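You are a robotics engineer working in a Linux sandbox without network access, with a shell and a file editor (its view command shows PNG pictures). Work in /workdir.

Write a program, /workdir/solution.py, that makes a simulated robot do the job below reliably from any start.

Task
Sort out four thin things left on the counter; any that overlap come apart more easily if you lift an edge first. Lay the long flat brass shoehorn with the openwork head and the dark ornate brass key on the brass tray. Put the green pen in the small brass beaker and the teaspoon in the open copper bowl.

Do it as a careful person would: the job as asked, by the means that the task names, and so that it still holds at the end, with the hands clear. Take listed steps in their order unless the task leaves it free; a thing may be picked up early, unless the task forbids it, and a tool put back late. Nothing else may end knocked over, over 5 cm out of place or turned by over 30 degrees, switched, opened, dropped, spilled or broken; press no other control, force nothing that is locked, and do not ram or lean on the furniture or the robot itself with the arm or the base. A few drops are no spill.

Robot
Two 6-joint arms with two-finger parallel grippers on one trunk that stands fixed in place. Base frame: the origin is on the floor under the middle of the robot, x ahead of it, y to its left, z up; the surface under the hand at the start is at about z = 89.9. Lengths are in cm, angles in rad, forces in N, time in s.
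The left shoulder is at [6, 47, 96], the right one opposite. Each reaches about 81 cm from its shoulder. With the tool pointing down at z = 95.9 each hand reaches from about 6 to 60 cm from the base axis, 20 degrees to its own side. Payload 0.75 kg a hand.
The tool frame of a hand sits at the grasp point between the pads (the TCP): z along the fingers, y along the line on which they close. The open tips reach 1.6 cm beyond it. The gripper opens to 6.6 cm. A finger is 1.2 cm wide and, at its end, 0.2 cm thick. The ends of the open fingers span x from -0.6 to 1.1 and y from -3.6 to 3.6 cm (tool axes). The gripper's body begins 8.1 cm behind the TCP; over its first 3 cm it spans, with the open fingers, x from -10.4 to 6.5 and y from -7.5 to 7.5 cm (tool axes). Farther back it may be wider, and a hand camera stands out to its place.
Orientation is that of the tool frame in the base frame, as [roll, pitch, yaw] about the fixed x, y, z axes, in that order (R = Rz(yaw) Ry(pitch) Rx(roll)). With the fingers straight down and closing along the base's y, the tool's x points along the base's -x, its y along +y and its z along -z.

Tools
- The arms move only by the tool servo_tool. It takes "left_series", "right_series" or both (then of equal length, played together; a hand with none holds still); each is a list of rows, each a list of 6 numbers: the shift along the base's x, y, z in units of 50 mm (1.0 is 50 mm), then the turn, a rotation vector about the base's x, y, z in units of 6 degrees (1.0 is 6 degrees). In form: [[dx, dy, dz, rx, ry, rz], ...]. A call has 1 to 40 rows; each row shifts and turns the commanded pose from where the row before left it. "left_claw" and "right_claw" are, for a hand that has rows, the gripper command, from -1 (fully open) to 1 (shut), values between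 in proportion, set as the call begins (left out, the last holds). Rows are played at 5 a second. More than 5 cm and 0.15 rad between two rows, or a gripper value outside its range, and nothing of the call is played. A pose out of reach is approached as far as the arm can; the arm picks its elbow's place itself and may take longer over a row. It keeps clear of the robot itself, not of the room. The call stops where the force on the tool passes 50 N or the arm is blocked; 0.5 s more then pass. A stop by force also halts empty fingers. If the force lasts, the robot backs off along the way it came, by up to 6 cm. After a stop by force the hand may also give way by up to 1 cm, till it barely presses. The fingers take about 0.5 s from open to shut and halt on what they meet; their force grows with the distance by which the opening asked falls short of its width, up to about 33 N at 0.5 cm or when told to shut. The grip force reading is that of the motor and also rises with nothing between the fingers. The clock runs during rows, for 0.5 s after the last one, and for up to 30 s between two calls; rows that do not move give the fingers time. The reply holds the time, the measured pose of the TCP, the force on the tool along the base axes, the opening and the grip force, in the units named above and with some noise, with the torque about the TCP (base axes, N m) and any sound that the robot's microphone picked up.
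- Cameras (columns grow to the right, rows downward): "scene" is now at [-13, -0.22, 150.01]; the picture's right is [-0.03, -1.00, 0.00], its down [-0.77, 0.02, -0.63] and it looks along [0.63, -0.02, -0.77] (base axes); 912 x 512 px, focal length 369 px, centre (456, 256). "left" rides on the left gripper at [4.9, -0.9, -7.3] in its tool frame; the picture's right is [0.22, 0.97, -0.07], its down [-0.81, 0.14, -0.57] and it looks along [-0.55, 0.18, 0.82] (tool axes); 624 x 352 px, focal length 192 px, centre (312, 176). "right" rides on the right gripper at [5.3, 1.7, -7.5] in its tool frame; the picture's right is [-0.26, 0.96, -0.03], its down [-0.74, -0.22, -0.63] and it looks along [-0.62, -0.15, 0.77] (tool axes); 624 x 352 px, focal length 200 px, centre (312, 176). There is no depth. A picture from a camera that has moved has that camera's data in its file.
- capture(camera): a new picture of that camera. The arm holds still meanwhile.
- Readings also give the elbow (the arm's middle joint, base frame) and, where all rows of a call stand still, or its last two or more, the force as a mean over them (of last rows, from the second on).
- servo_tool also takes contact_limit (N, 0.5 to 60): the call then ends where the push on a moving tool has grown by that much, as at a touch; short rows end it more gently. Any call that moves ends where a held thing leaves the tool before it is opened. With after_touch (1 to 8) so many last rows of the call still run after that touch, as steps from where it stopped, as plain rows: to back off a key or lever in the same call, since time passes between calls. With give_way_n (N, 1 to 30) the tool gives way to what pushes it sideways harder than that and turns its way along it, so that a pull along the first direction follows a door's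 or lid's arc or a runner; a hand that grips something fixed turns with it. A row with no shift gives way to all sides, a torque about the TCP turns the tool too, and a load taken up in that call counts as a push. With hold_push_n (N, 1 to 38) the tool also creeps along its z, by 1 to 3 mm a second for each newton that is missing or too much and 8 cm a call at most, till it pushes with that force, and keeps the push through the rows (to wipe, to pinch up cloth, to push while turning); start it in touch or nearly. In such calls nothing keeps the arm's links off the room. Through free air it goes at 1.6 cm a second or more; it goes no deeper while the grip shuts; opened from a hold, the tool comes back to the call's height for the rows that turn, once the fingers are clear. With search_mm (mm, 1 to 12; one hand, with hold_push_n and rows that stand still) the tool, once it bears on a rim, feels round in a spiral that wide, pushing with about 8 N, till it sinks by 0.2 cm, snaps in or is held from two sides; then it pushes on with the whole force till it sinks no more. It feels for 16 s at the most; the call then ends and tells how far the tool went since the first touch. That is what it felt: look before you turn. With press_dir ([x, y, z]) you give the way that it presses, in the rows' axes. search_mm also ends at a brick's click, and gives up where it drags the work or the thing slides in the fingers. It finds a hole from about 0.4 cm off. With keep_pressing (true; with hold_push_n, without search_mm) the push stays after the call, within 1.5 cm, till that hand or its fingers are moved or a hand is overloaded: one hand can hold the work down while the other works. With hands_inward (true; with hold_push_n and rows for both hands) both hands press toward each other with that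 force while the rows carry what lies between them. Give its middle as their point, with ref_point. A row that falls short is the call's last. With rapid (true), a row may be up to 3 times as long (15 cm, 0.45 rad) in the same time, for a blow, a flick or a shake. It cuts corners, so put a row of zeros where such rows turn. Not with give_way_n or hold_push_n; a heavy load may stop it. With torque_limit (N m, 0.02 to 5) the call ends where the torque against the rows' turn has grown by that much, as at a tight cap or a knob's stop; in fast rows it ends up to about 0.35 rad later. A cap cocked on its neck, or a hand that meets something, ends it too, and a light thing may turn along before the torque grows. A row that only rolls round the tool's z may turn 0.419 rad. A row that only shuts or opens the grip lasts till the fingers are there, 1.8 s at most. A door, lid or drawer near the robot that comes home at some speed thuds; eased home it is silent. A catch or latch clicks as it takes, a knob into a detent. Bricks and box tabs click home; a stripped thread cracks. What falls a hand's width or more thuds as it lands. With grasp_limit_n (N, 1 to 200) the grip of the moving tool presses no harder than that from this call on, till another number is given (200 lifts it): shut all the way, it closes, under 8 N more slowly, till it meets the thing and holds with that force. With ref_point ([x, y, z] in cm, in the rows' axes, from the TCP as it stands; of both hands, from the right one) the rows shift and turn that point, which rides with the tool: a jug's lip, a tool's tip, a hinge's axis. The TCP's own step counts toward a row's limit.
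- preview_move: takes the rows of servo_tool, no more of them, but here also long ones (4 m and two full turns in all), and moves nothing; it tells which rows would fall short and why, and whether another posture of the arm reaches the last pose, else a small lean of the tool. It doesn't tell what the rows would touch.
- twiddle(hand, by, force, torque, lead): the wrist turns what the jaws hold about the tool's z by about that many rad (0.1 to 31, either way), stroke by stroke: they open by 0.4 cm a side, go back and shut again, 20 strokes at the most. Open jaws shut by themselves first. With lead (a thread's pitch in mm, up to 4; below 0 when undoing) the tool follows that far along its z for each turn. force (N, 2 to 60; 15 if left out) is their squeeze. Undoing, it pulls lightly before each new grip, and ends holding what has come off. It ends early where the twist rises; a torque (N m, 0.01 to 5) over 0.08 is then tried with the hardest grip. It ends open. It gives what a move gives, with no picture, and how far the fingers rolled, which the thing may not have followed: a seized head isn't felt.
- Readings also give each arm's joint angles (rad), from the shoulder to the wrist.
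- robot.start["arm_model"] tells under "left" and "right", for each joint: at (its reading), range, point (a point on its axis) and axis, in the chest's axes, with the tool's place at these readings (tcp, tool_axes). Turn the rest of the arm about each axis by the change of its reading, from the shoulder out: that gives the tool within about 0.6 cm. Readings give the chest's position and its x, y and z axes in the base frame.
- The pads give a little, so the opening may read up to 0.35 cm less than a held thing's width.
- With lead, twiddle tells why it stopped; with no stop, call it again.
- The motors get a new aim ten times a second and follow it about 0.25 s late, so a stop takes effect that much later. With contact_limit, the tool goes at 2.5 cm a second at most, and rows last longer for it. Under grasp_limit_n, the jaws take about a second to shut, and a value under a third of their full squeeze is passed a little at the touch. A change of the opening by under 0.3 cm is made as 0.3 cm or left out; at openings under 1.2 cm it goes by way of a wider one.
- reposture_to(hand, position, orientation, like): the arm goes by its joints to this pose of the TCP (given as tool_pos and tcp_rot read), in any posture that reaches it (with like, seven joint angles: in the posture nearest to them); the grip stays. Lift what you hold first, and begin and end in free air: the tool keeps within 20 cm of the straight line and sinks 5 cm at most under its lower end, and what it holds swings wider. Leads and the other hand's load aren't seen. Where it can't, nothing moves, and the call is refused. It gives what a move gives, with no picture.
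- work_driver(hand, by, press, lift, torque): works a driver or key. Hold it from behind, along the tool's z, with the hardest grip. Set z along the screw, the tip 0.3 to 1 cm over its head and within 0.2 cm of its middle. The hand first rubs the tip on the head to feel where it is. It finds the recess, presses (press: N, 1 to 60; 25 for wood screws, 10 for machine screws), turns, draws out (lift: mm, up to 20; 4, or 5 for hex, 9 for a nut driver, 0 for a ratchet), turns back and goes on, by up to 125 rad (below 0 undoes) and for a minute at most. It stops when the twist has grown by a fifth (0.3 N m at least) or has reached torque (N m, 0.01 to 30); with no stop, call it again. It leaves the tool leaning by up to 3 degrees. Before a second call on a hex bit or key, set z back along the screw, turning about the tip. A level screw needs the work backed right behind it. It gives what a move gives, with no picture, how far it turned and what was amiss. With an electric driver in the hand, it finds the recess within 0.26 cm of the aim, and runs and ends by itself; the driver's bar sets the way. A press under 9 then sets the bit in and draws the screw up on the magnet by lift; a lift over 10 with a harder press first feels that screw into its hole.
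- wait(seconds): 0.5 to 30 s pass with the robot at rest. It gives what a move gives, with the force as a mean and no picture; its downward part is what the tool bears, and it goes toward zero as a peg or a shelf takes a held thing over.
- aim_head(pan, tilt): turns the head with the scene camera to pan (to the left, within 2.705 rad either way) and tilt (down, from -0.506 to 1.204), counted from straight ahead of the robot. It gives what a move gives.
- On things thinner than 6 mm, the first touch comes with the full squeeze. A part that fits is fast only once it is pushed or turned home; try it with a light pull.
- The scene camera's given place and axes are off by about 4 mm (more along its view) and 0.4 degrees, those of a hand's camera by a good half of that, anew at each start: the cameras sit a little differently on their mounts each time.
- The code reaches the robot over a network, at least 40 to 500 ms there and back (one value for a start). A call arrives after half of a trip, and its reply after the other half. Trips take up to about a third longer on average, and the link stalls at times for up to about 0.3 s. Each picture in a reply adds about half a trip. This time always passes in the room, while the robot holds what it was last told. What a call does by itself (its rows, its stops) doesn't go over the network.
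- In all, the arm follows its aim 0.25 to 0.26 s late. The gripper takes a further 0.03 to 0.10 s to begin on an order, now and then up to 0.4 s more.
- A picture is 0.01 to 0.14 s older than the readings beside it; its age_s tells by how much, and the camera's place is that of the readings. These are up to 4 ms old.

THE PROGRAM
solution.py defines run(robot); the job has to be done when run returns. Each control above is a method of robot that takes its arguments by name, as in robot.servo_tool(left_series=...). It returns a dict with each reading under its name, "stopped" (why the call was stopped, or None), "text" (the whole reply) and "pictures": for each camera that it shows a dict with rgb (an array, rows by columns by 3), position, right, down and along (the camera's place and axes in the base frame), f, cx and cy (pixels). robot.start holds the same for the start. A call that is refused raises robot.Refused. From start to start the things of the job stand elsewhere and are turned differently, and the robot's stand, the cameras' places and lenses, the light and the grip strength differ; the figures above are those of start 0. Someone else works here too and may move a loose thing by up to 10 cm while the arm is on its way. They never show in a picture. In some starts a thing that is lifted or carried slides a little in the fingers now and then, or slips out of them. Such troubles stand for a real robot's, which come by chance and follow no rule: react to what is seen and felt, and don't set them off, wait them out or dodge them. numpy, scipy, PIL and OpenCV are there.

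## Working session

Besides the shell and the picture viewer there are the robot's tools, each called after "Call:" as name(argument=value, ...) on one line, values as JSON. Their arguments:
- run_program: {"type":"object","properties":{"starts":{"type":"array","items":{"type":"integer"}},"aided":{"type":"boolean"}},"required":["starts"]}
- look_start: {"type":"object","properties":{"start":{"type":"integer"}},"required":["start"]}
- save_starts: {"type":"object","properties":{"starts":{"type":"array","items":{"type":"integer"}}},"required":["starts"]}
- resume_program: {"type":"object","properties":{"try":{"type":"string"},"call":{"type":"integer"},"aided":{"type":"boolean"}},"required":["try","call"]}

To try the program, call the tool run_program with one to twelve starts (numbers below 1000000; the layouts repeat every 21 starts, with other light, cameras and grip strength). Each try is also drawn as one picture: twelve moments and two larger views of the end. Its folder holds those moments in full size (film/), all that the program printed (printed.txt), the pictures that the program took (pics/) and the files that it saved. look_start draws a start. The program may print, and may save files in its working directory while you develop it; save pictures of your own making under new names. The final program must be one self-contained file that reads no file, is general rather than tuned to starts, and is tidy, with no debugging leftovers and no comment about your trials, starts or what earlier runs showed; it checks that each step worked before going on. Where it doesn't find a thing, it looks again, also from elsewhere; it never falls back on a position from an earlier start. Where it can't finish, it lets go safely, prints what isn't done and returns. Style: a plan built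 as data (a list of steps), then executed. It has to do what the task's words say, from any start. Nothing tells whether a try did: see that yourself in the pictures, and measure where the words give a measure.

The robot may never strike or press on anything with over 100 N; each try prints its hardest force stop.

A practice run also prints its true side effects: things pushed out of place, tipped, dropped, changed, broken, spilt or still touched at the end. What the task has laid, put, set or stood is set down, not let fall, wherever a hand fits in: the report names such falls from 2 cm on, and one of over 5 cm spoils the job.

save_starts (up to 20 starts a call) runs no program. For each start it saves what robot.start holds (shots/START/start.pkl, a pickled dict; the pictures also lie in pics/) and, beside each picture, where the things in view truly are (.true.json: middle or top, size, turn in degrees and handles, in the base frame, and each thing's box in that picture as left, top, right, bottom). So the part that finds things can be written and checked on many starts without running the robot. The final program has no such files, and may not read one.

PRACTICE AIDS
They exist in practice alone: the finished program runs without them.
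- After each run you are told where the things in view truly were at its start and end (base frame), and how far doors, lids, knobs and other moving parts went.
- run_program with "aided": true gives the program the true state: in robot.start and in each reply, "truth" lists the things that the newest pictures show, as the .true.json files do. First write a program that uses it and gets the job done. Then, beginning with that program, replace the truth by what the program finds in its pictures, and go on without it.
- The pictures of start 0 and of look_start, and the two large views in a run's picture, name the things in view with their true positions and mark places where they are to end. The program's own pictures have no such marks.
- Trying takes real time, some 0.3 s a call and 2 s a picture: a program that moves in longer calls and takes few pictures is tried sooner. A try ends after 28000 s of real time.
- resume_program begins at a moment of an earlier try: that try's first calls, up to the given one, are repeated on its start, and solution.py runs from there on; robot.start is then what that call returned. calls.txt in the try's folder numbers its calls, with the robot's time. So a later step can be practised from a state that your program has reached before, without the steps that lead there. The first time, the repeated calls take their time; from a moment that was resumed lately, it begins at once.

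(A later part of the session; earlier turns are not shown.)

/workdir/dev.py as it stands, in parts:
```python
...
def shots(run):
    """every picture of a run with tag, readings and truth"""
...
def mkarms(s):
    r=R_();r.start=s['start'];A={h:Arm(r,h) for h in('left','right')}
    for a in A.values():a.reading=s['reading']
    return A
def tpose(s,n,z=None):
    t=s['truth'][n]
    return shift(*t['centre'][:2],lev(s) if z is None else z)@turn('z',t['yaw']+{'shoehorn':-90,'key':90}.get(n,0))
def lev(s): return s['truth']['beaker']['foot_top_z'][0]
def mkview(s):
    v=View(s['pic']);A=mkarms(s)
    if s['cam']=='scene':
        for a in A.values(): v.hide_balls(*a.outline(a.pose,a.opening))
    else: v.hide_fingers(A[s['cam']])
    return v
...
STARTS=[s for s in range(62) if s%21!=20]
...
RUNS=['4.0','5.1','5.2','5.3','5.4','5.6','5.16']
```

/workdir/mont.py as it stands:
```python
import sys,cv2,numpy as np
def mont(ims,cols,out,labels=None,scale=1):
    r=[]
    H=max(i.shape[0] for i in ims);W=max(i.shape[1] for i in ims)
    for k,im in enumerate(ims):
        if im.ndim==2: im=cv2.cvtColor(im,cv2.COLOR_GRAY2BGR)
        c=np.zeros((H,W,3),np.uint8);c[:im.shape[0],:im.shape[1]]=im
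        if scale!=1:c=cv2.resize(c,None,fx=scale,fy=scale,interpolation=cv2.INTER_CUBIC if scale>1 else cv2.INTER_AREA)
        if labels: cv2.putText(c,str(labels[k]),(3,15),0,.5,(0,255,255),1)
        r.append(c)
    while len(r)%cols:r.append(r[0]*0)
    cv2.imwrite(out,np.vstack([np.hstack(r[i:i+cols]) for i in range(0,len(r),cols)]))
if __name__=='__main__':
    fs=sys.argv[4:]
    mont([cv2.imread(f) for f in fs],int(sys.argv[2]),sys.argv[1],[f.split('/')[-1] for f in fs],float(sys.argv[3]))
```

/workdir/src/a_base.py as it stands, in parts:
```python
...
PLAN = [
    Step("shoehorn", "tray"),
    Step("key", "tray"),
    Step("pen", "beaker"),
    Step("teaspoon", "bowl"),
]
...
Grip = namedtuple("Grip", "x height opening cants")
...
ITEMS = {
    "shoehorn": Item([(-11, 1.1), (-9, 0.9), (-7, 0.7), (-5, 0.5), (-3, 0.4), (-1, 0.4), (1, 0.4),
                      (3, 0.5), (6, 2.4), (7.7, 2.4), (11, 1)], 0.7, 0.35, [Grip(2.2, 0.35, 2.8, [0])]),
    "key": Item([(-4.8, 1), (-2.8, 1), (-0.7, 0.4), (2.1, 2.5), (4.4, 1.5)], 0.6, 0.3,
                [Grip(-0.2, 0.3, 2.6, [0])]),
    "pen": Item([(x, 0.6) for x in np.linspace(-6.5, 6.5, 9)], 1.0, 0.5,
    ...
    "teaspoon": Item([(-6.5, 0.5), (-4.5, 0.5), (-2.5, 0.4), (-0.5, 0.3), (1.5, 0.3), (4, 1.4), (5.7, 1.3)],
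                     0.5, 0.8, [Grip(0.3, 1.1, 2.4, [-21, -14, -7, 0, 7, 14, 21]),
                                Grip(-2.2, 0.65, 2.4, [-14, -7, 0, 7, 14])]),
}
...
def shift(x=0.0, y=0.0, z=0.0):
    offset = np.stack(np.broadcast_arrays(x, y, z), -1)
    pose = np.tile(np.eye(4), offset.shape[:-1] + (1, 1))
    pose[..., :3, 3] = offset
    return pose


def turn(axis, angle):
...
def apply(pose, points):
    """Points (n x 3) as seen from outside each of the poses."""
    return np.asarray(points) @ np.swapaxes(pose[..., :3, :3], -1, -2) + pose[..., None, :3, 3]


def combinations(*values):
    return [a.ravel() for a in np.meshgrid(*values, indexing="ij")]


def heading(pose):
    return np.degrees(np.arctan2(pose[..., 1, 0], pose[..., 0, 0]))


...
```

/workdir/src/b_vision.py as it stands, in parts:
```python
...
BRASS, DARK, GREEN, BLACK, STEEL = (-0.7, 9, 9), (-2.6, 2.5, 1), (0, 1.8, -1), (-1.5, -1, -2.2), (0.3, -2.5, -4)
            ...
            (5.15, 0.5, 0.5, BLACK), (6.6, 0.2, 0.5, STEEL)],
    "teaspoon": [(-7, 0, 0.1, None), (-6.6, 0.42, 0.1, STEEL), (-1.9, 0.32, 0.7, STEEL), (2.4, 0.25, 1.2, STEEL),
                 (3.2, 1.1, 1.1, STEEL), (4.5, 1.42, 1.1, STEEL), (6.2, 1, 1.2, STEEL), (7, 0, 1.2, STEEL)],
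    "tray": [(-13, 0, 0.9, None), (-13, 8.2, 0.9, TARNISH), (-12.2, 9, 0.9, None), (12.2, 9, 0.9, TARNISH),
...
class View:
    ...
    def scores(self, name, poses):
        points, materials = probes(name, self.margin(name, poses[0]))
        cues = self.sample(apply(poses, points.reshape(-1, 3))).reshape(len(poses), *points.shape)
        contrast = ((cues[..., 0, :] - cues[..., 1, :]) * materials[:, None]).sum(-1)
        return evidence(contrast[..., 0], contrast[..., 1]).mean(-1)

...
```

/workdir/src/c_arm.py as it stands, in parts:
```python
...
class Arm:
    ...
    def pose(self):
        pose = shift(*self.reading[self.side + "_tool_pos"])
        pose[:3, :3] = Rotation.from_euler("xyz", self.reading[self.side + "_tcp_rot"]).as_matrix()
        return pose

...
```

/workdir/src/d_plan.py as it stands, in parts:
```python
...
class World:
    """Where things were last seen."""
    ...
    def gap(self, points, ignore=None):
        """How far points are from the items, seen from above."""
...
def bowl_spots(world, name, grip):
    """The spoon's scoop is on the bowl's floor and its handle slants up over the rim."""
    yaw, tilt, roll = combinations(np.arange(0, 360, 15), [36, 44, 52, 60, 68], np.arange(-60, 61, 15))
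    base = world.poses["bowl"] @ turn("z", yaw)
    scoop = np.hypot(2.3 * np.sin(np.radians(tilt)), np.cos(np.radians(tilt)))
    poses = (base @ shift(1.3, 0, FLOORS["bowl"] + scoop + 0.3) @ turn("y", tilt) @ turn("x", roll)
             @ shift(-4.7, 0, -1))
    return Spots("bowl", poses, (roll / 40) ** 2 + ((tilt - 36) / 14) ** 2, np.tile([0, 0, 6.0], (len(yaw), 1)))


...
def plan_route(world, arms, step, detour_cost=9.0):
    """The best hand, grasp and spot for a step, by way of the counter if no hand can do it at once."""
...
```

View /workdir/tmp/z.png

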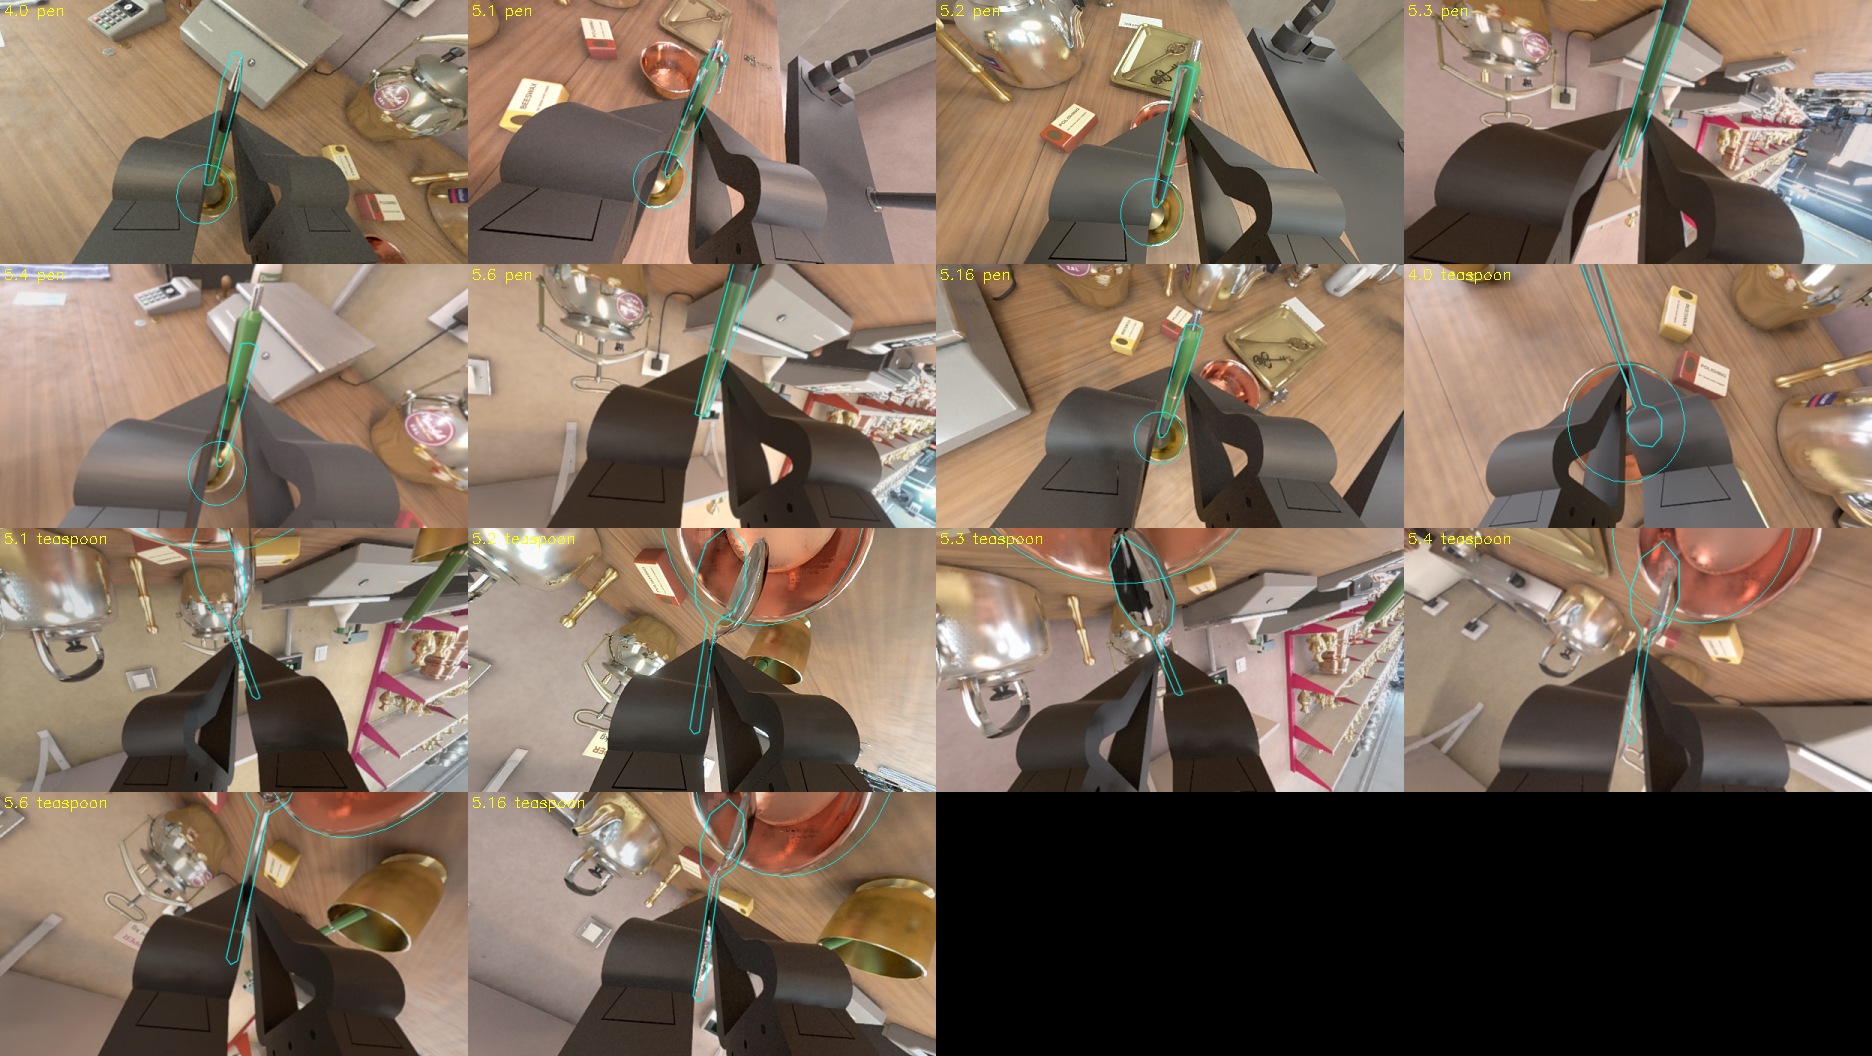

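```bash
cd /workdir && cat > t11.py <<'EOF'
from dev import *
g=[]
for s in map(startshot,STARTS[:20]):
    w=World(lev(s),[0,0,0]);w.poses={n:tpose(s,n) for n in s['truth']};row=[]
    for st in PLAN:
        n=st.item
        for gr in ITEMS[n].grips:
            p=apply(w.poses[n],[[gr.x+dx,sg*(gr.opening/2+.1),0] for dx in(-.6,.6) for sg in(-1,1)])
            row.append(w.gap(p,n).min())
        del w.poses[n]
    g.append(row)
print(np.array(g))
for r in RUNS:
    for s in shots(r):
        if s['tag'] in('above',) and s['cam']=='scene' and s['info']['item'] in('pen','teaspoon') and 'side' in s['info']:
            n=s['info']['item'];a=mkarms(s)[s['info']['side']];e=apply(a.pose@np.linalg.inv(s['info']['grasp']),[[0,0,ITEMS[n].height]])[0]
            print(r,n,s['truth'][n]['centre']-e)
EOF
python3 t11.py
```

```text
[[ 3.78  7.75  9.96 14.77   inf   inf]
 [ 3.69  7.73 27.04 23.05   inf   inf]
 [ 3.82  7.72 22.34 17.24   inf   inf]
 [ 3.77  7.74 11.49 14.03   inf   inf]
 [ 3.7   7.7  18.53 17.75   inf   inf]
 [ 3.7   7.63 11.12 11.08   inf   inf]
 [ 3.68  7.7  21.14 26.34   inf   inf]
 [ 3.78  7.7  17.13 13.04   inf   inf]
 [ 3.79  7.79 17.67 17.42   inf   inf]
 [ 3.8   7.74 16.45 19.22   inf   inf]
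 [ 3.77  7.74 22.14 21.24   inf   inf]
 [ 3.75  7.63 12.23 12.3    inf   inf]
 [ 3.79  7.68 10.37  5.57   inf   inf]
 [ 3.83  7.69 10.03 14.81   inf   inf]
 [ 3.74  7.78 14.77 17.84   inf   inf]
 [ 3.73  7.69  9.42 14.54   inf   inf]
 [ 3.74  7.7  15.18 13.51   inf   inf]
 [ 3.77  7.73 21.02 17.86   inf   inf]
 [ 3.75  7.63 16.24 14.85   inf   inf]
 [ 3.76  7.69 14.12 16.78   inf   inf]]
4.0 pen [-0.15  0.18 -0.67]
4.0 teaspoon [-0.14  0.36 -0.52]
5.1 pen [-0.01 -0.05 -0.46]
5.1 teaspoon [-1.89  1.08  0.04]
5.2 pen [-0.27 -0.64 -0.81]
5.2 teaspoon [-0.56 -0.49  1.45]
5.3 pen [-0.3  -0.76  0.79]
5.3 teaspoon [-0.09 -0.26  0.14]
5.4 pen [ 0.08 -0.89  1.89]
5.4 teaspoon [-0.66 -0.67  2.07]
5.6 pen [ 0.27  0.72 -0.44]
5.6 teaspoon [ 0.23  0.41 -0.9 ]
5.16 pen [0.2  0.52 0.12]
5.16 teaspoon [-0.47  0.6  -0.45]
```

```bash
cd /workdir && python3 t7.py | grep -v '^  x'; cat t3.py
```

```text
noise [0.07 0.02 0.03]
shoehorn 60 err [ 0.25 -0.36  0.99  0.63] [0.53 0.44 0.43 0.09] min 0.3014428913593292
key 51 err [-0.01 -0.12  1.08  0.56] [0.49 0.46 0.78 0.05] min 0.4245571792125702
pen 60 err [ 0.11  0.03 -0.17  0.61] [0.46 0.43 0.6  0.04] min 0.4661918580532074
teaspoon 53 err [-0.03 -0.16  1.83  0.56] [0.6  0.49 0.73 0.07] min 0.38373658061027527
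tray 2 err [-0.03 -0.13  0.36  0.69] [0.56 1.05 0.39 0.01] min 0.6791919469833374
beaker 20 err [ 0.55 -0.03 -0.36  0.65] [0.5  0.4  1.49 0.08] min 0.4638757109642029
bowl 32 err [0.24 0.01 0.81 0.57] [0.68 0.43 1.17 0.03] min 0.44473856687545776
import time
from dev import *
exec(''.join(open(f'src/{f}.py').read() for f in('a_base','c_arm','d_plan')))
N={'brass big key':'key','brass shoehorn':'shoehorn','pen':'pen','teaspoon':'teaspoon','brass beaker':'beaker','copper weighing bowl':'bowl','tarnished brass tray':'tray'}
class R: pass
for s in range(20):
    r=R();r.start=pickle.load(open(f'shots/{s}/start.pkl','rb'))
    T={N[t['name']]:t for t in json.load(open(f'shots/{s}/pics/000_scene.true.json'))['things'] if t['name'] in N}
    w=World(T['pen']['foot_top_z'][0],r.start['pictures']['scene']['position']);arms=[Arm(r,'left'),Arm(r,'right')]
    if s==0: print(np.radians(arms[1].angles(arms[1].pose)),r.start['right_joint angles'])
    for n,t in T.items(): w.poses[n]=shift(*t['centre'][:2],w.level)@turn('z',np.degrees(axis(t)[0]))
    w.mark_ground()
    for st in PLAN:
        t0=time.time();ro=plan_route(w,arms,st);a=ro.arm
        g=w.poses[st.item]@ro.grasp;p=ro.spot@ro.grasp
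        loc=np.linalg.inv(w.poses[st.place])@ro.spot
        print(s,st.item[:5].ljust(5),a.side[0],ro.place,'cost %.1f grip %.1f lean %.0f cant %.0f camside %+.0f | span %.1f %.1f | put lean %.0f item tilt %.0f roll %.0f'%(ro.cost,ro.grip.x,np.degrees(np.arcsin(g[2,0])),np.degrees(np.arcsin(g[2,1])),ro.grasp[0,0],length(a.wrist(g)),length(a.wrist(p)),np.degrees(np.arccos(-p[2,2])),np.degrees(np.arcsin(ro.spot[2,0])),np.degrees(np.arctan2(ro.spot[2,1],ro.spot[2,2]))),loc[:2,3],'%.0f'%heading(loc),'gap %.1f over %.1f'%(0,tray_overhang(w,st.item,ro.spot)) if st.place=='tray' else 'clear %.1f %.1f hid %.2f'%(*w.clearance(a,p,release_opening(st.item)),hidden_share(w,a,shift(*ro.entry)@p,st.place)),'d %.0f'%length((w.poses[st.place][:3,3]-a.shoulder)[:2]),'%.1fs'%(time.time()-t0))
        if st.place=='tray': w.poses[st.item]=ro.spot
        else: del w.poses[st.item]; w.filled.add(st.place)
```

```bash
cd /workdir && python3 - <<'EOF'
import re
p='src/a_base.py';s=open(p).read()
s=s.replace("""[Grip(0.3, 1.1, 2.4, [-21, -14, -7, 0, 7, 14, 21]),
                                Grip(-2.2, 0.65, 2.4, [-14, -7, 0, 7, 14])]),""","""[Grip(0.3, 1.1, 2.6, [-14, -7, 0, 7, 14]),
                                Grip(-2.2, 0.65, 2.6, [-14, -7, 0, 7, 14])]),""")
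open(p,'w').write(s)
p='src/d_plan.py';s=open(p).read()
s=s.replace("[36, 44, 52, 60, 68]","[36, 44, 52, 60]")
open(p,'w').write(s)
s=open('t3.py').read()
s=s.replace("        t0=time.time();ro=plan_route(w,arms,st);a=ro.arm\n","        t0=time.time()\n        try: ro=plan_route(w,arms,st);a=ro.arm\n        except Setback: print(s,st.item[:5],'NONE',w.poses[st.item][:2,3],heading(w.poses[st.item]),w.poses[st.place][:2,3]);continue\n")
open('t3.py','w').write(s)
EOF
python3 t3.py > tmp/t3.txt; for n in teasp key shoeh pen; do grep " $n" tmp/t3.txt; done
```

```text
0 teasp r bowl cost 3.3 grip -2.2 lean 14 cant 7 camside -1 | span 56.6 57.2 | put lean 61 item tilt -44 roll 15 [0.96 2.59] -105 clear 2.1 2.0 hid 0.00 d 71 0.3s
1 teasp r bowl cost 11.4 grip 0.3 lean -14 cant -14 camside +1 | span 56.3 58.5 | put lean 74 item tilt -60 roll -15 [ 1.76 -0.72] 150 clear 1.2 0.8 hid 0.00 d 77 0.5s
2 teasp l bowl cost 4.1 grip 0.3 lean 14 cant -14 camside +1 | span 57.9 55.5 | put lean 39 item tilt -44 roll 15 [-1.76  2.13] -45 clear 1.8 1.9 hid 0.00 d 62 0.6s
3 teasp r bowl cost 5.9 grip 0.3 lean -14 cant -14 camside +1 | span 56.2 57.1 | put lean 66 item tilt -52 roll -15 [0.95 2.17] -120 clear 1.6 1.3 hid 0.00 d 74 0.4s
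4 teasp l bowl cost 5.4 grip -2.2 lean 34 cant -14 camside +1 | span 56.3 54.9 | put lean 45 item tilt -44 roll 45 [1.35 2.3 ] -105 clear 1.8 4.5 hid 0.00 d 68 0.7s
5 teasp r bowl cost 6.3 grip 0.3 lean -14 cant -14 camside +1 | span 57.3 56.2 | put lean 66 item tilt -52 roll -15 [-0.86  2.21] -75 clear 1.6 1.3 hid 0.00 d 72 0.3s
6 teasp l bowl cost 8.0 grip -2.2 lean 27 cant -14 camside +1 | span 57.2 56.2 | put lean 59 item tilt -52 roll 60 [-1.74 -1.29] 60 clear 1.9 2.4 hid 0.00 d 68 0.5s
7 teasp l bowl cost 4.1 grip -2.2 lean 14 cant -7 camside +1 | span 57.1 54.7 | put lean 54 item tilt -44 roll -60 [-2.33  1.1 ] -45 clear 1.4 2.9 hid 0.00 d 69 0.4s
8 teasp r bowl cost 2.0 grip 0.3 lean 7 cant 14 camside -1 | span 54.9 55.4 | put lean 53 item tilt -44 roll 0 [-2.4   1.39] -30 clear 1.5 2.5 hid 0.00 d 69 0.5s
9 teasp l bowl cost 2.5 grip 0.3 lean 7 cant -14 camside +1 | span 57.3 54.3 | put lean 39 item tilt -44 roll 0 [0.   2.78] -90 clear 2.5 2.4 hid 0.00 d 63 0.6s
10 teasp l bowl cost 2.5 grip -2.2 lean -14 cant 14 camside -1 | span 55.9 55.0 | put lean 48 item tilt -44 roll 30 [ 2.46 -1.18] 165 clear 1.9 3.1 hid 0.00 d 67 0.7s
11 teasp r bowl cost 7.9 grip 0.3 lean -20 cant -14 camside +1 | span 57.0 57.9 | put lean 65 item tilt -44 roll -15 [-2.13  1.76] -45 clear 1.4 0.9 hid 0.00 d 74 0.3s
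12 teasp r bowl cost 6.1 grip 0.3 lean -14 cant -7 camside +1 | span 56.1 57.8 | put lean 66 item tilt -52 roll 0 [-1.68 -1.68] 45 clear 1.3 1.2 hid 0.00 d 75 0.4s
13 teasp l bowl cost 3.3 grip -2.2 lean 14 cant -14 camside +1 | span 55.8 55.3 | put lean 48 item tilt -44 roll 30 [-2.68  0.5 ] 0 clear 1.2 4.2 hid 0.00 d 65 0.5s
14 teasp l bowl cost 5.2 grip -2.2 lean 27 cant -14 camside +1 | span 56.2 56.0 | put lean 49 item tilt -44 roll 45 [2.58 0.67] -150 clear 1.6 3.8 hid 0.00 d 69 0.5s
15 teasp l bowl cost 4.3 grip -2.2 lean 20 cant -14 camside +1 | span 56.3 55.3 | put lean 53 item tilt -44 roll 45 [-1.35 -2.3 ] 75 clear 1.3 4.0 hid 0.00 d 70 0.5s
16 teasp r bowl cost 11.8 grip 0.3 lean -20 cant -14 camside +1 | span 57.8 57.9 | put lean 73 item tilt -52 roll -15 [-2.17  0.95] -30 clear 1.1 0.8 hid 0.00 d 76 0.3s
17 teasp r bowl cost 2.1 grip -2.2 lean 14 cant 7 camside -1 | span 55.9 56.2 | put lean 61 item tilt -44 roll 15 [-0.46  2.73] -75 clear 2.1 2.0 hid 0.00 d 70 0.6s
18 teasp r bowl cost 2.7 grip -2.2 lean 7 cant 7 camside -1 | span 57.3 56.3 | put lean 61 item tilt -44 roll 30 [ 0.91 -2.57] 120 clear 1.4 2.7 hid 0.00 d 71 0.3s
19 teasp r bowl cost 4.2 grip 0.3 lean -7 cant -14 camside +1 | span 56.0 56.5 | put lean 60 item tilt -52 roll 0 [-2.06 -1.19] 30 clear 1.5 1.6 hid 0.00 d 72 0.2s
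0 key   r tray cost 1.0 grip -0.2 lean -21 cant 0 camside -1 | span 41.5 54.9 | put lean 21 item tilt 0 roll 0 [-4.5 -3. ] 155 gap 0.0 over -0.2 d 59 0.3s
1 key   r tray cost 3.4 grip -0.2 lean 28 cant 0 camside +1 | span 41.8 57.3 | put lean 29 item tilt 0 roll -6 [-4.5 -3. ] 155 gap 0.0 over -0.1 d 66 0.3s
2 key   r tray cost 3.1 grip -0.2 lean -35 cant 0 camside -1 | span 44.2 55.9 | put lean 35 item tilt 0 roll 0 [-4.5 -3. ] 155 gap 0.0 over -0.2 d 65 0.3s
3 key   r tray cost 1.5 grip -0.2 lean -21 cant 0 camside -1 | span 44.2 56.9 | put lean 21 item tilt 0 roll 0 [-4.5 -3. ] 155 gap 0.0 over -0.2 d 61 0.3s
4 key   r tray cost 1.3 grip -0.2 lean 21 cant 0 camside +1 | span 42.1 56.3 | put lean 21 item tilt 0 roll 0 [-4.5 -3. ] 155 gap 0.0 over -0.2 d 61 0.3s
5 key   r tray cost 3.0 grip -0.2 lean 28 cant 0 camside +1 | span 42.9 56.8 | put lean 29 item tilt 0 roll -6 [-4.5 -3. ] 155 gap 0.0 over -0.1 d 65 0.3s
6 key   r tray cost 2.4 grip -0.2 lean -28 cant 0 camside -1 | span 42.5 57.0 | put lean 28 item tilt 0 roll 0 [-4.5 -3. ] 155 gap 0.0 over -0.2 d 64 0.3s
7 key   r tray cost 3.4 grip -0.2 lean 35 cant 0 camside +1 | span 45.7 56.5 | put lean 35 item tilt 0 roll 0 [-4.5 -3. ] 155 gap 0.0 over -0.2 d 66 0.3s
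8 key   r tray cost 3.0 grip -0.2 lean -28 cant 0 camside -1 | span 40.1 56.9 | put lean 29 item tilt 0 roll -6 [-4.5 -3. ] 155 gap 0.0 over -0.1 d 65 0.3s
9 key   r tray cost 4.2 grip -0.2 lean 35 cant 0 camside +1 | span 49.8 57.7 | put lean 35 item tilt 0 roll 0 [-4.5 -3. ] 155 gap 0.0 over -0.2 d 67 0.3s
10 key   r tray cost 0.8 grip -0.2 lean -14 cant 0 camside -1 | span 44.7 56.6 | put lean 14 item tilt 0 roll 0 [-4.5 -3. ] 155 gap 0.0 over -0.2 d 59 0.3s
11 key   r tray cost 3.3 grip -0.2 lean 28 cant 0 camside +1 | span 44.0 57.1 | put lean 29 item tilt 0 roll -6 [-4.5 -3. ] 155 gap 0.0 over -0.1 d 65 0.3s
12 key   r tray cost 1.0 grip -0.2 lean -21 cant 0 camside -1 | span 42.3 55.0 | put lean 21 item tilt 0 roll 0 [-4.5 -3. ] 155 gap 0.0 over -0.2 d 59 0.3s
13 key   r tray cost 1.8 grip -0.2 lean -21 cant 0 camside -1 | span 45.6 57.3 | put lean 21 item tilt 0 roll 0 [-4.5 -3. ] 155 gap 0.0 over -0.2 d 62 0.3s
14 key   r tray cost 1.2 grip -0.2 lean -21 cant 0 camside -1 | span 42.4 56.3 | put lean 21 item tilt 0 roll 0 [-4.5 -3. ] 155 gap 0.0 over -0.2 d 61 0.3s
15 key   r tray cost 0.5 grip -0.2 lean -14 cant 0 camside -1 | span 42.7 55.9 | put lean 14 item tilt 0 roll 0 [-4.5 -3. ] 155 gap 0.0 over -0.2 d 58 0.3s
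16 key   r tray cost 2.3 grip -0.2 lean 28 cant 0 camside +1 | span 45.7 56.6 | put lean 28 item tilt 0 roll 0 [-4.5 -3. ] 155 gap 0.0 over -0.2 d 64 0.3s
17 key   r tray cost 1.0 grip -0.2 lean -21 cant 0 camside -1 | span 40.9 55.4 | put lean 21 item tilt 0 roll 0 [-4.5 -3. ] 155 gap 0.0 over -0.2 d 60 0.3s
18 key   r tray cost 2.1 grip -0.2 lean -21 cant 0 camside -1 | span 41.5 56.7 | put lean 22 item tilt 0 roll -6 [-4.5 -3. ] 155 gap 0.0 over -0.1 d 63 0.3s
19 key   r tray cost 4.0 grip -0.2 lean 35 cant 0 camside +1 | span 38.6 56.1 | put lean 35 item tilt 0 roll -6 [-4.5 -3. ] 155 gap 0.0 over -0.1 d 66 0.3s
0 shoeh r tray cost 0.5 grip 2.2 lean -14 cant 0 camside +1 | span 49.8 55.7 | put lean 14 item tilt 0 roll 0 [0. 0.] -30 gap 0.0 over 0.4 d 59 0.5s
1 shoeh r tray cost 3.5 grip 2.2 lean 28 cant 0 camside -1 | span 49.5 57.5 | put lean 29 item tilt 0 roll 6 [ 0. -0.] -30 gap 0.0 over 0.4 d 66 0.4s
2 shoeh r tray cost 1.8 grip 2.2 lean -28 cant 0 camside +1 | span 52.3 55.7 | put lean 28 item tilt 0 roll 0 [ 0. -0.] -30 gap 0.0 over 0.4 d 65 0.4s
3 shoeh r tray cost 1.0 grip 2.2 lean -21 cant 0 camside +1 | span 50.3 55.0 | put lean 21 item tilt 0 roll 0 [0. 0.] -30 gap 0.0 over 0.4 d 61 0.4s
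4 shoeh r tray cost 1.1 grip 2.2 lean -21 cant 0 camside +1 | span 48.8 55.9 | put lean 21 item tilt 0 roll 0 [ 0. -0.] -30 gap 0.0 over 0.4 d 61 0.4s
5 shoeh r tray cost 2.8 grip 2.2 lean 28 cant 0 camside -1 | span 49.7 56.3 | put lean 29 item tilt 0 roll 6 [0. 0.] -30 gap 0.0 over 0.4 d 65 0.4s
6 shoeh r tray cost 1.8 grip 2.2 lean -28 cant 0 camside +1 | span 49.2 55.1 | put lean 28 item tilt 0 roll 0 [0. 0.] -30 gap 0.0 over 0.4 d 64 0.4s
7 shoeh r tray cost 2.1 grip 2.2 lean -28 cant 0 camside +1 | span 53.9 56.8 | put lean 28 item tilt 0 roll 0 [0. 0.] -30 gap 0.0 over 0.4 d 66 0.4s
8 shoeh r tray cost 3.4 grip 2.2 lean 28 cant 0 camside -1 | span 47.5 57.3 | put lean 29 item tilt 0 roll 6 [ 0. -0.] -30 gap 0.0 over 0.4 d 65 0.5s
9 shoeh r tray cost 2.9 grip 2.2 lean -28 cant 0 camside +1 | span 56.2 57.0 | put lean 29 item tilt 0 roll 6 [-0.  0.] -30 gap 0.0 over 0.4 d 67 0.5s
10 shoeh r tray cost 0.4 grip 2.2 lean -14 cant 0 camside +1 | span 51.2 55.0 | put lean 14 item tilt 0 roll 0 [-0.  0.] -30 gap 0.0 over 0.4 d 59 0.5s
11 shoeh r tray cost 2.8 grip 2.2 lean 28 cant 0 camside -1 | span 50.8 56.3 | put lean 29 item tilt 0 roll 6 [ 0. -0.] -30 gap 0.0 over 0.4 d 65 0.4s
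12 shoeh r tray cost 0.5 grip 2.2 lean -14 cant 0 camside +1 | span 50.6 56.0 | put lean 14 item tilt 0 roll 0 [0. 0.] -30 gap 0.0 over 0.4 d 59 0.4s
13 shoeh r tray cost 1.0 grip 2.2 lean -21 cant 0 camside +1 | span 51.8 55.2 | put lean 21 item tilt 0 roll 0 [0. 0.] -30 gap 0.0 over 0.4 d 62 0.4s
14 shoeh r tray cost 1.0 grip 2.2 lean -21 cant 0 camside +1 | span 48.9 55.5 | put lean 21 item tilt 0 roll 0 [0. 0.] -30 gap 0.0 over 0.4 d 61 0.4s
15 shoeh r tray cost 0.4 grip 2.2 lean -14 cant 0 camside +1 | span 49.3 54.8 | put lean 14 item tilt 0 roll 0 [0. 0.] -30 gap 0.0 over 0.4 d 58 0.4s
16 shoeh r tray cost 1.8 grip 2.2 lean -28 cant 0 camside +1 | span 51.6 55.3 | put lean 28 item tilt 0 roll 0 [0. 0.] -30 gap 0.0 over 0.4 d 64 0.4s
17 shoeh r tray cost 0.7 grip 2.2 lean -14 cant 0 camside +1 | span 49.2 56.4 | put lean 14 item tilt 0 roll 0 [-0.  0.] -30 gap 0.0 over 0.4 d 60 0.5s
18 shoeh r tray cost 2.2 grip 2.2 lean 21 cant 0 camside -1 | span 47.6 56.7 | put lean 22 item tilt 0 roll 6 [0. 0.] -30 gap 0.0 over 0.4 d 63 0.4s
19 shoeh r tray cost 3.7 grip 2.2 lean 28 cant 0 camside -1 | span 49.0 57.6 | put lean 29 item tilt 0 roll 6 [ 0. -0.] -30 gap 0.0 over 0.4 d 66 0.4s
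0 pen   l beaker cost 2.0 grip 2.6 lean -7 cant 0 camside +1 | span 54.7 53.7 | put lean 63 item tilt 70 roll 0 [-1.28  1.28] 135 clear 2.5 4.4 hid 0.00 d 57 0.1s
1 pen   l beaker cost 1.0 grip -2.6 lean -7 cant 0 camside -1 | span 40.9 52.6 | put lean 63 item tilt -70 roll 0 [-1.74 -0.47] 15 clear 2.5 4.4 hid 0.00 d 58 0.1s
2 pen   l beaker cost 1.1 grip -2.6 lean -0 cant 0 camside -1 | span 39.1 54.1 | put lean 70 item tilt -70 roll 0 [-1.81  0.  ] 0 clear 2.4 2.5 hid 0.00 d 58 0.1s
3 pen   l beaker cost 1.0 grip -2.6 lean 7 cant 0 camside +1 | span 52.6 50.7 | put lean 63 item tilt -70 roll 0 [1.28 1.28] -135 clear 2.5 3.7 hid 0.00 d 52 0.1s
4 pen   l beaker cost 0.9 grip -2.6 lean -7 cant 0 camside -1 | span 49.6 53.6 | put lean 63 item tilt -70 roll 0 [-0.47 -1.74] 75 clear 2.5 4.4 hid 0.00 d 52 0.1s
5 pen   l beaker cost 0.8 grip -2.6 lean 7 cant 0 camside +1 | span 54.9 52.8 | put lean 63 item tilt -70 roll 0 [1.81 0.  ] 180 clear 2.5 3.9 hid 0.00 d 66 0.1s
6 pen   l beaker cost 1.0 grip -2.6 lean 7 cant 0 camside +1 | span 46.3 52.3 | put lean 63 item tilt -70 roll 0 [ 1.28 -1.28] 135 clear 2.5 3.9 hid 0.00 d 57 0.1s
7 pen   l beaker cost 1.0 grip -2.6 lean 14 cant 0 camside +1 | span 41.2 48.5 | put lean 56 item tilt -70 roll 0 [-1.74  0.47] -15 clear 2.5 4.5 hid 0.00 d 60 0.1s
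8 pen   l beaker cost 3.4 grip 2.6 lean -14 cant 0 camside +1 | span 55.9 55.8 | put lean 67 item tilt 70 roll -60 [-0.01 -1.63] -75 clear 1.8 3.7 hid 0.00 d 73 0.1s
9 pen   l beaker cost 0.8 grip -2.6 lean 14 cant 0 camside +1 | span 43.9 52.3 | put lean 56 item tilt -70 roll 0 [-1.56  0.9 ] -30 clear 2.5 4.6 hid 0.00 d 64 0.1s
10 pen   l beaker cost 1.0 grip -2.6 lean 7 cant 0 camside +1 | span 39.7 52.2 | put lean 63 item tilt -70 roll 0 [ 1.74 -0.47] 165 clear 2.5 3.9 hid 0.00 d 56 0.1s
11 pen   l beaker cost 0.7 grip -2.6 lean 14 cant 0 camside +1 | span 50.3 52.9 | put lean 56 item tilt -70 roll 0 [-1.56  0.9 ] -30 clear 2.5 4.5 hid 0.00 d 65 0.1s
12 pen   l beaker cost 1.0 grip -2.6 lean -7 cant 0 camside -1 | span 50.3 51.1 | put lean 63 item tilt -70 roll 0 [-0.47  1.74] -75 clear 2.5 4.4 hid 0.00 d 55 0.1s
13 pen   l beaker cost 0.8 grip -2.6 lean 14 cant 0 camside +1 | span 52.7 50.6 | put lean 56 item tilt -70 roll 0 [-1.74  0.47] -15 clear 2.5 4.6 hid 0.00 d 62 0.1s
14 pen   l beaker cost 1.0 grip -2.6 lean -7 cant 0 camside -1 | span 48.6 54.3 | put lean 63 item tilt -70 roll 0 [1.74 0.47] -165 clear 2.5 4.4 hid 0.00 d 52 0.1s
15 pen   l beaker cost 1.0 grip -2.6 lean 7 cant 0 camside +1 | span 54.3 53.7 | put lean 63 item tilt -70 roll 0 [-1.74  0.47] -15 clear 2.5 3.9 hid 0.00 d 61 0.1s
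16 pen   l beaker cost 0.8 grip -2.6 lean -14 cant 0 camside -1 | span 47.1 51.5 | put lean 56 item tilt -70 roll 0 [1.28 1.28] -135 clear 2.5 6.3 hid 0.00 d 63 0.1s
17 pen   l beaker cost 0.8 grip -2.6 lean 7 cant 0 camside +1 | span 43.2 52.9 | put lean 63 item tilt -70 roll 0 [-1.74  0.47] -15 clear 2.5 3.7 hid 0.00 d 66 0.1s
18 pen   l beaker cost 1.0 grip -2.6 lean 14 cant 0 camside +1 | span 53.5 47.2 | put lean 56 item tilt -70 roll 0 [0.47 1.74] -105 clear 2.5 4.6 hid 0.00 d 58 0.1s
19 pen   l beaker cost 2.6 grip 2.6 lean 21 cant 0 camside -1 | span 56.8 52.3 | put lean 52 item tilt 70 roll -30 [ 1.38 -1.09] -30 clear 2.2 5.3 hid 0.00 d 64 0.0s
```

```bash
cd /workdir && python3 - <<'EOF'
p='src/b_vision.py';s=open(p).read()
s="\n\n"+s.rstrip()+"\n"
s=s.replace("(-6.6, 0.42, 0.1, STEEL), (-1.9, 0.32, 0.7, STEEL)","(-6.6, 0.38, 0.1, STEEL), (-1.9, 0.32, 0.6, STEEL)").replace("(3.2, 1.1, 1.1, STEEL)","(3.2, 1, 1.1, STEEL)")
open(p,'w').write(s)
EOF
cat > t11.py <<'EOF'
from dev import *
ims=[];ls=[]
for n0 in ITEMS:
  for r in RUNS[1:]:
    for s in shots(r):
        if s['tag'] in('above','lift') and s['cam']!='scene' and s['info']['item']==n0:
            n=n0;v=mkview(s);a=mkarms(s)[s['cam']];e=a.pose@np.linalg.inv(s['info']['grasp'])
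            if a.opening<.1: continue
            tip=apply(s['info']['grasp'],[[.25,0,1.3]])[0];gx=tip[0];gz=ITEMS[n].height if n!='teaspoon' else tip[2]
            x,y,z,pitch,yaw=combinations(np.arange(-3,3.1,.3),[-.2,-.1,0,.1,.2],[-.2,0,.2],np.arange(-20,21,5),[-3,0,3])
            rel=shift(gx,y,gz+z)@turn('z',yaw)@turn('y',pitch)@shift(x-gx,0,-gz)
            sc=v.scores(n,e@rel)-.005*(x/1.5)**2-.005*(pitch/8)**2;i=sc.argmax()
            t=apply(np.linalg.inv(e),[s['truth'][n]['centre']])[0]
            print(n,r,s['tag'],'cam %+.0f'%s['info']['grasp'][0,0],'w',a.opening,'score %.2f (no slide %.2f) x %.1f pitch %d'%(sc[i],sc[abs(x)<.4].max(),x[i],pitch[i]),'true',t)
EOF
python3 t11.py
```

```text
shoehorn 5.1 lift cam -1 w 0.72 score 0.24 (no slide 0.24) x -0.6 pitch -20 true [ 0.17 -0.22 -0.31]
shoehorn 5.1 above cam -1 w 0.72 score 0.07 (no slide 0.04) x -2.4 pitch -20 true [ 0.06 -0.31  0.1 ]
shoehorn 5.2 lift cam +1 w 0.77 score 0.20 (no slide 0.20) x -0.0 pitch 0 true [0.05 0.11 0.12]
shoehorn 5.2 above cam +1 w 0.77 score 0.15 (no slide 0.15) x -0.0 pitch 10 true [-0.02  0.05  0.17]
shoehorn 5.3 lift cam +1 w 0.73 score 0.23 (no slide 0.23) x -0.0 pitch 0 true [ 0.04 -0.04  0.55]
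shoehorn 5.3 above cam +1 w 0.7 score 0.19 (no slide 0.19) x 0.3 pitch 0 true [0.09 0.05 0.49]
shoehorn 5.4 lift cam +1 w 0.75 score 0.21 (no slide 0.21) x -0.0 pitch 0 true [-0.01 -0.14  0.11]
shoehorn 5.4 above cam +1 w 0.75 score 0.20 (no slide 0.20) x 0.3 pitch 0 true [ 0.03 -0.12  0.09]
shoehorn 5.6 lift cam +1 w 0.74 score 0.23 (no slide 0.23) x 0.3 pitch 0 true [-0.   -0.1   0.07]
shoehorn 5.6 above cam +1 w 0.74 score 0.11 (no slide 0.11) x 0.3 pitch 0 true [ 0.1  -0.15  0.28]
shoehorn 5.16 lift cam +1 w 0.72 score 0.20 (no slide 0.20) x 0.6 pitch 0 true [ 0.07 -0.32  0.32]
shoehorn 5.16 above cam +1 w 0.72 score 0.20 (no slide 0.20) x -0.0 pitch 0 true [ 0.34 -0.32  0.23]
key 5.2 lift cam -1 w 0.71 score 0.23 (no slide 0.23) x -0.6 pitch 5 true [-0.01 -0.15  0.  ]
key 5.2 above cam -1 w 0.71 score 0.17 (no slide 0.15) x -0.9 pitch 10 true [-0.24 -0.    0.07]
key 5.3 lift cam -1 w 0.75 score 0.18 (no slide 0.14) x -0.6 pitch 5 true [-0.15  0.22  0.24]
key 5.3 above cam -1 w 0.7 score 0.18 (no slide 0.17) x -0.6 pitch 5 true [-0.03  0.06  0.34]
key 5.4 lift cam -1 w 0.7 score 0.17 (no slide 0.13) x -0.6 pitch 10 true [-0.1   0.17  0.22]
key 5.4 lift cam -1 w 0.84 score 0.14 (no slide 0.14) x -0.3 pitch 5 true [0.21 0.17 1.09]
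key 5.4 above cam -1 w 0.2 score 0.09 (no slide 0.06) x -2.1 pitch 5 true [0.18 0.05 0.06]
key 5.6 lift cam -1 w 0.76 score 0.24 (no slide 0.24) x -0.3 pitch 10 true [-0.06  0.85  0.42]
key 5.6 above cam -1 w 0.76 score 0.16 (no slide 0.16) x -0.3 pitch 10 true [0.27 0.21 0.12]
key 5.16 lift cam -1 w 0.79 score 0.12 (no slide 0.10) x -0.6 pitch 15 true [-0.08  0.72  0.56]
key 5.16 above cam -1 w 0.79 score 0.10 (no slide 0.09) x 0.6 pitch 15 true [0.37 0.22 0.13]
pen 5.1 lift cam -1 w 0.9 score 0.17 (no slide 0.17) x 0.6 pitch 0 true [0.14 0.15 0.45]
pen 5.1 lift cam -1 w 0.88 score 0.17 (no slide 0.17) x 0.3 pitch 0 true [-0.01  0.13  0.4 ]
pen 5.1 above cam -1 w 0.88 score 0.18 (no slide 0.18) x 0.3 pitch 5 true [0.41 0.01 0.28]
pen 5.2 lift cam -1 w 1.1 score 0.23 (no slide 0.23) x -0.3 pitch 0 true [-0.05  0.07  0.38]
pen 5.2 above cam -1 w 1.09 score 0.23 (no slide 0.23) x -0.3 pitch 0 true [ 0.53  0.26 -0.39]
pen 5.3 lift cam +1 w 1.07 score 0.27 (no slide 0.23) x 1.2 pitch 20 true [0.08 0.02 0.13]
pen 5.3 above cam +1 w 1.04 score 0.24 (no slide 0.22) x 1.2 pitch 15 true [-0.53  0.4   1.42]
pen 5.4 lift cam -1 w 0.86 score 0.29 (no slide 0.15) x -1.5 pitch 0 true [-0.02 -1.04  0.29]
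pen 5.4 above cam -1 w 0.86 score 0.26 (no slide 0.16) x -1.5 pitch 0 true [-1.53  0.45  1.86]
pen 5.6 lift cam +1 w 1.1 score 0.23 (no slide 0.23) x 0.3 pitch 0 true [0.13 0.05 0.62]
pen 5.6 above cam +1 w 1.1 score 0.21 (no slide 0.21) x 0.3 pitch 5 true [ 0.23 -0.52 -0.18]
pen 5.16 lift cam -1 w 1.08 score 0.21 (no slide 0.21) x -0.3 pitch 10 true [0.03 0.14 0.31]
pen 5.16 above cam -1 w 1.08 score 0.20 (no slide 0.20) x -0.3 pitch 10 true [-0.02 -0.51  0.75]
teaspoon 5.1 lift cam +1 w 0.18 score 0.04 (no slide 0.04) x -0.0 pitch 10 true [-0.06 -0.47  1.67]
teaspoon 5.1 above cam +1 w 0.19 score 0.05 (no slide 0.01) x -2.4 pitch -15 true [ 0.09 -2.16  1.04]
teaspoon 5.2 lift cam +1 w 0.14 score 0.10 (no slide 0.10) x -0.0 pitch 0 true [-0.12 -0.61  1.53]
teaspoon 5.2 above cam +1 w 0.1 score -0.04 (no slide -0.09) x -3.0 pitch -10 true [-0.56 -0.01  2.33]
teaspoon 5.3 lift cam +1 w 0.47 score 0.26 (no slide 0.26) x 0.3 pitch 0 true [ 0.11 -0.02  0.97]
teaspoon 5.3 above cam +1 w 0.44 score 0.15 (no slide 0.15) x 0.6 pitch 0 true [0.02 0.1  1.1 ]
teaspoon 5.4 lift cam +1 w 0.53 score 0.41 (no slide 0.41) x -0.3 pitch 0 true [ 0.15 -1.03  1.32]
teaspoon 5.4 lift cam +1 w 0.22 score 0.03 (no slide -0.01) x 2.4 pitch 0 true [ 0.25 -0.75  1.43]
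teaspoon 5.4 above cam +1 w 0.18 score 0.05 (no slide 0.02) x -1.2 pitch 0 true [-1.02  0.81  2.66]
teaspoon 5.6 lift cam +1 w 0.62 score 0.24 (no slide 0.21) x 1.8 pitch 20 true [0.04 0.12 0.96]
teaspoon 5.6 above cam +1 w 0.62 score 0.22 (no slide 0.20) x 1.5 pitch 20 true [ 0.54 -0.52  0.11]
teaspoon 5.16 lift cam +1 w 0.19 score 0.17 (no slide 0.17) x 0.3 pitch -10 true [-0.08 -0.24  1.39]
teaspoon 5.16 above cam +1 w 0.19 score 0.09 (no slide 0.07) x 1.5 pitch 0 true [ 0.21 -0.86  0.89]
```

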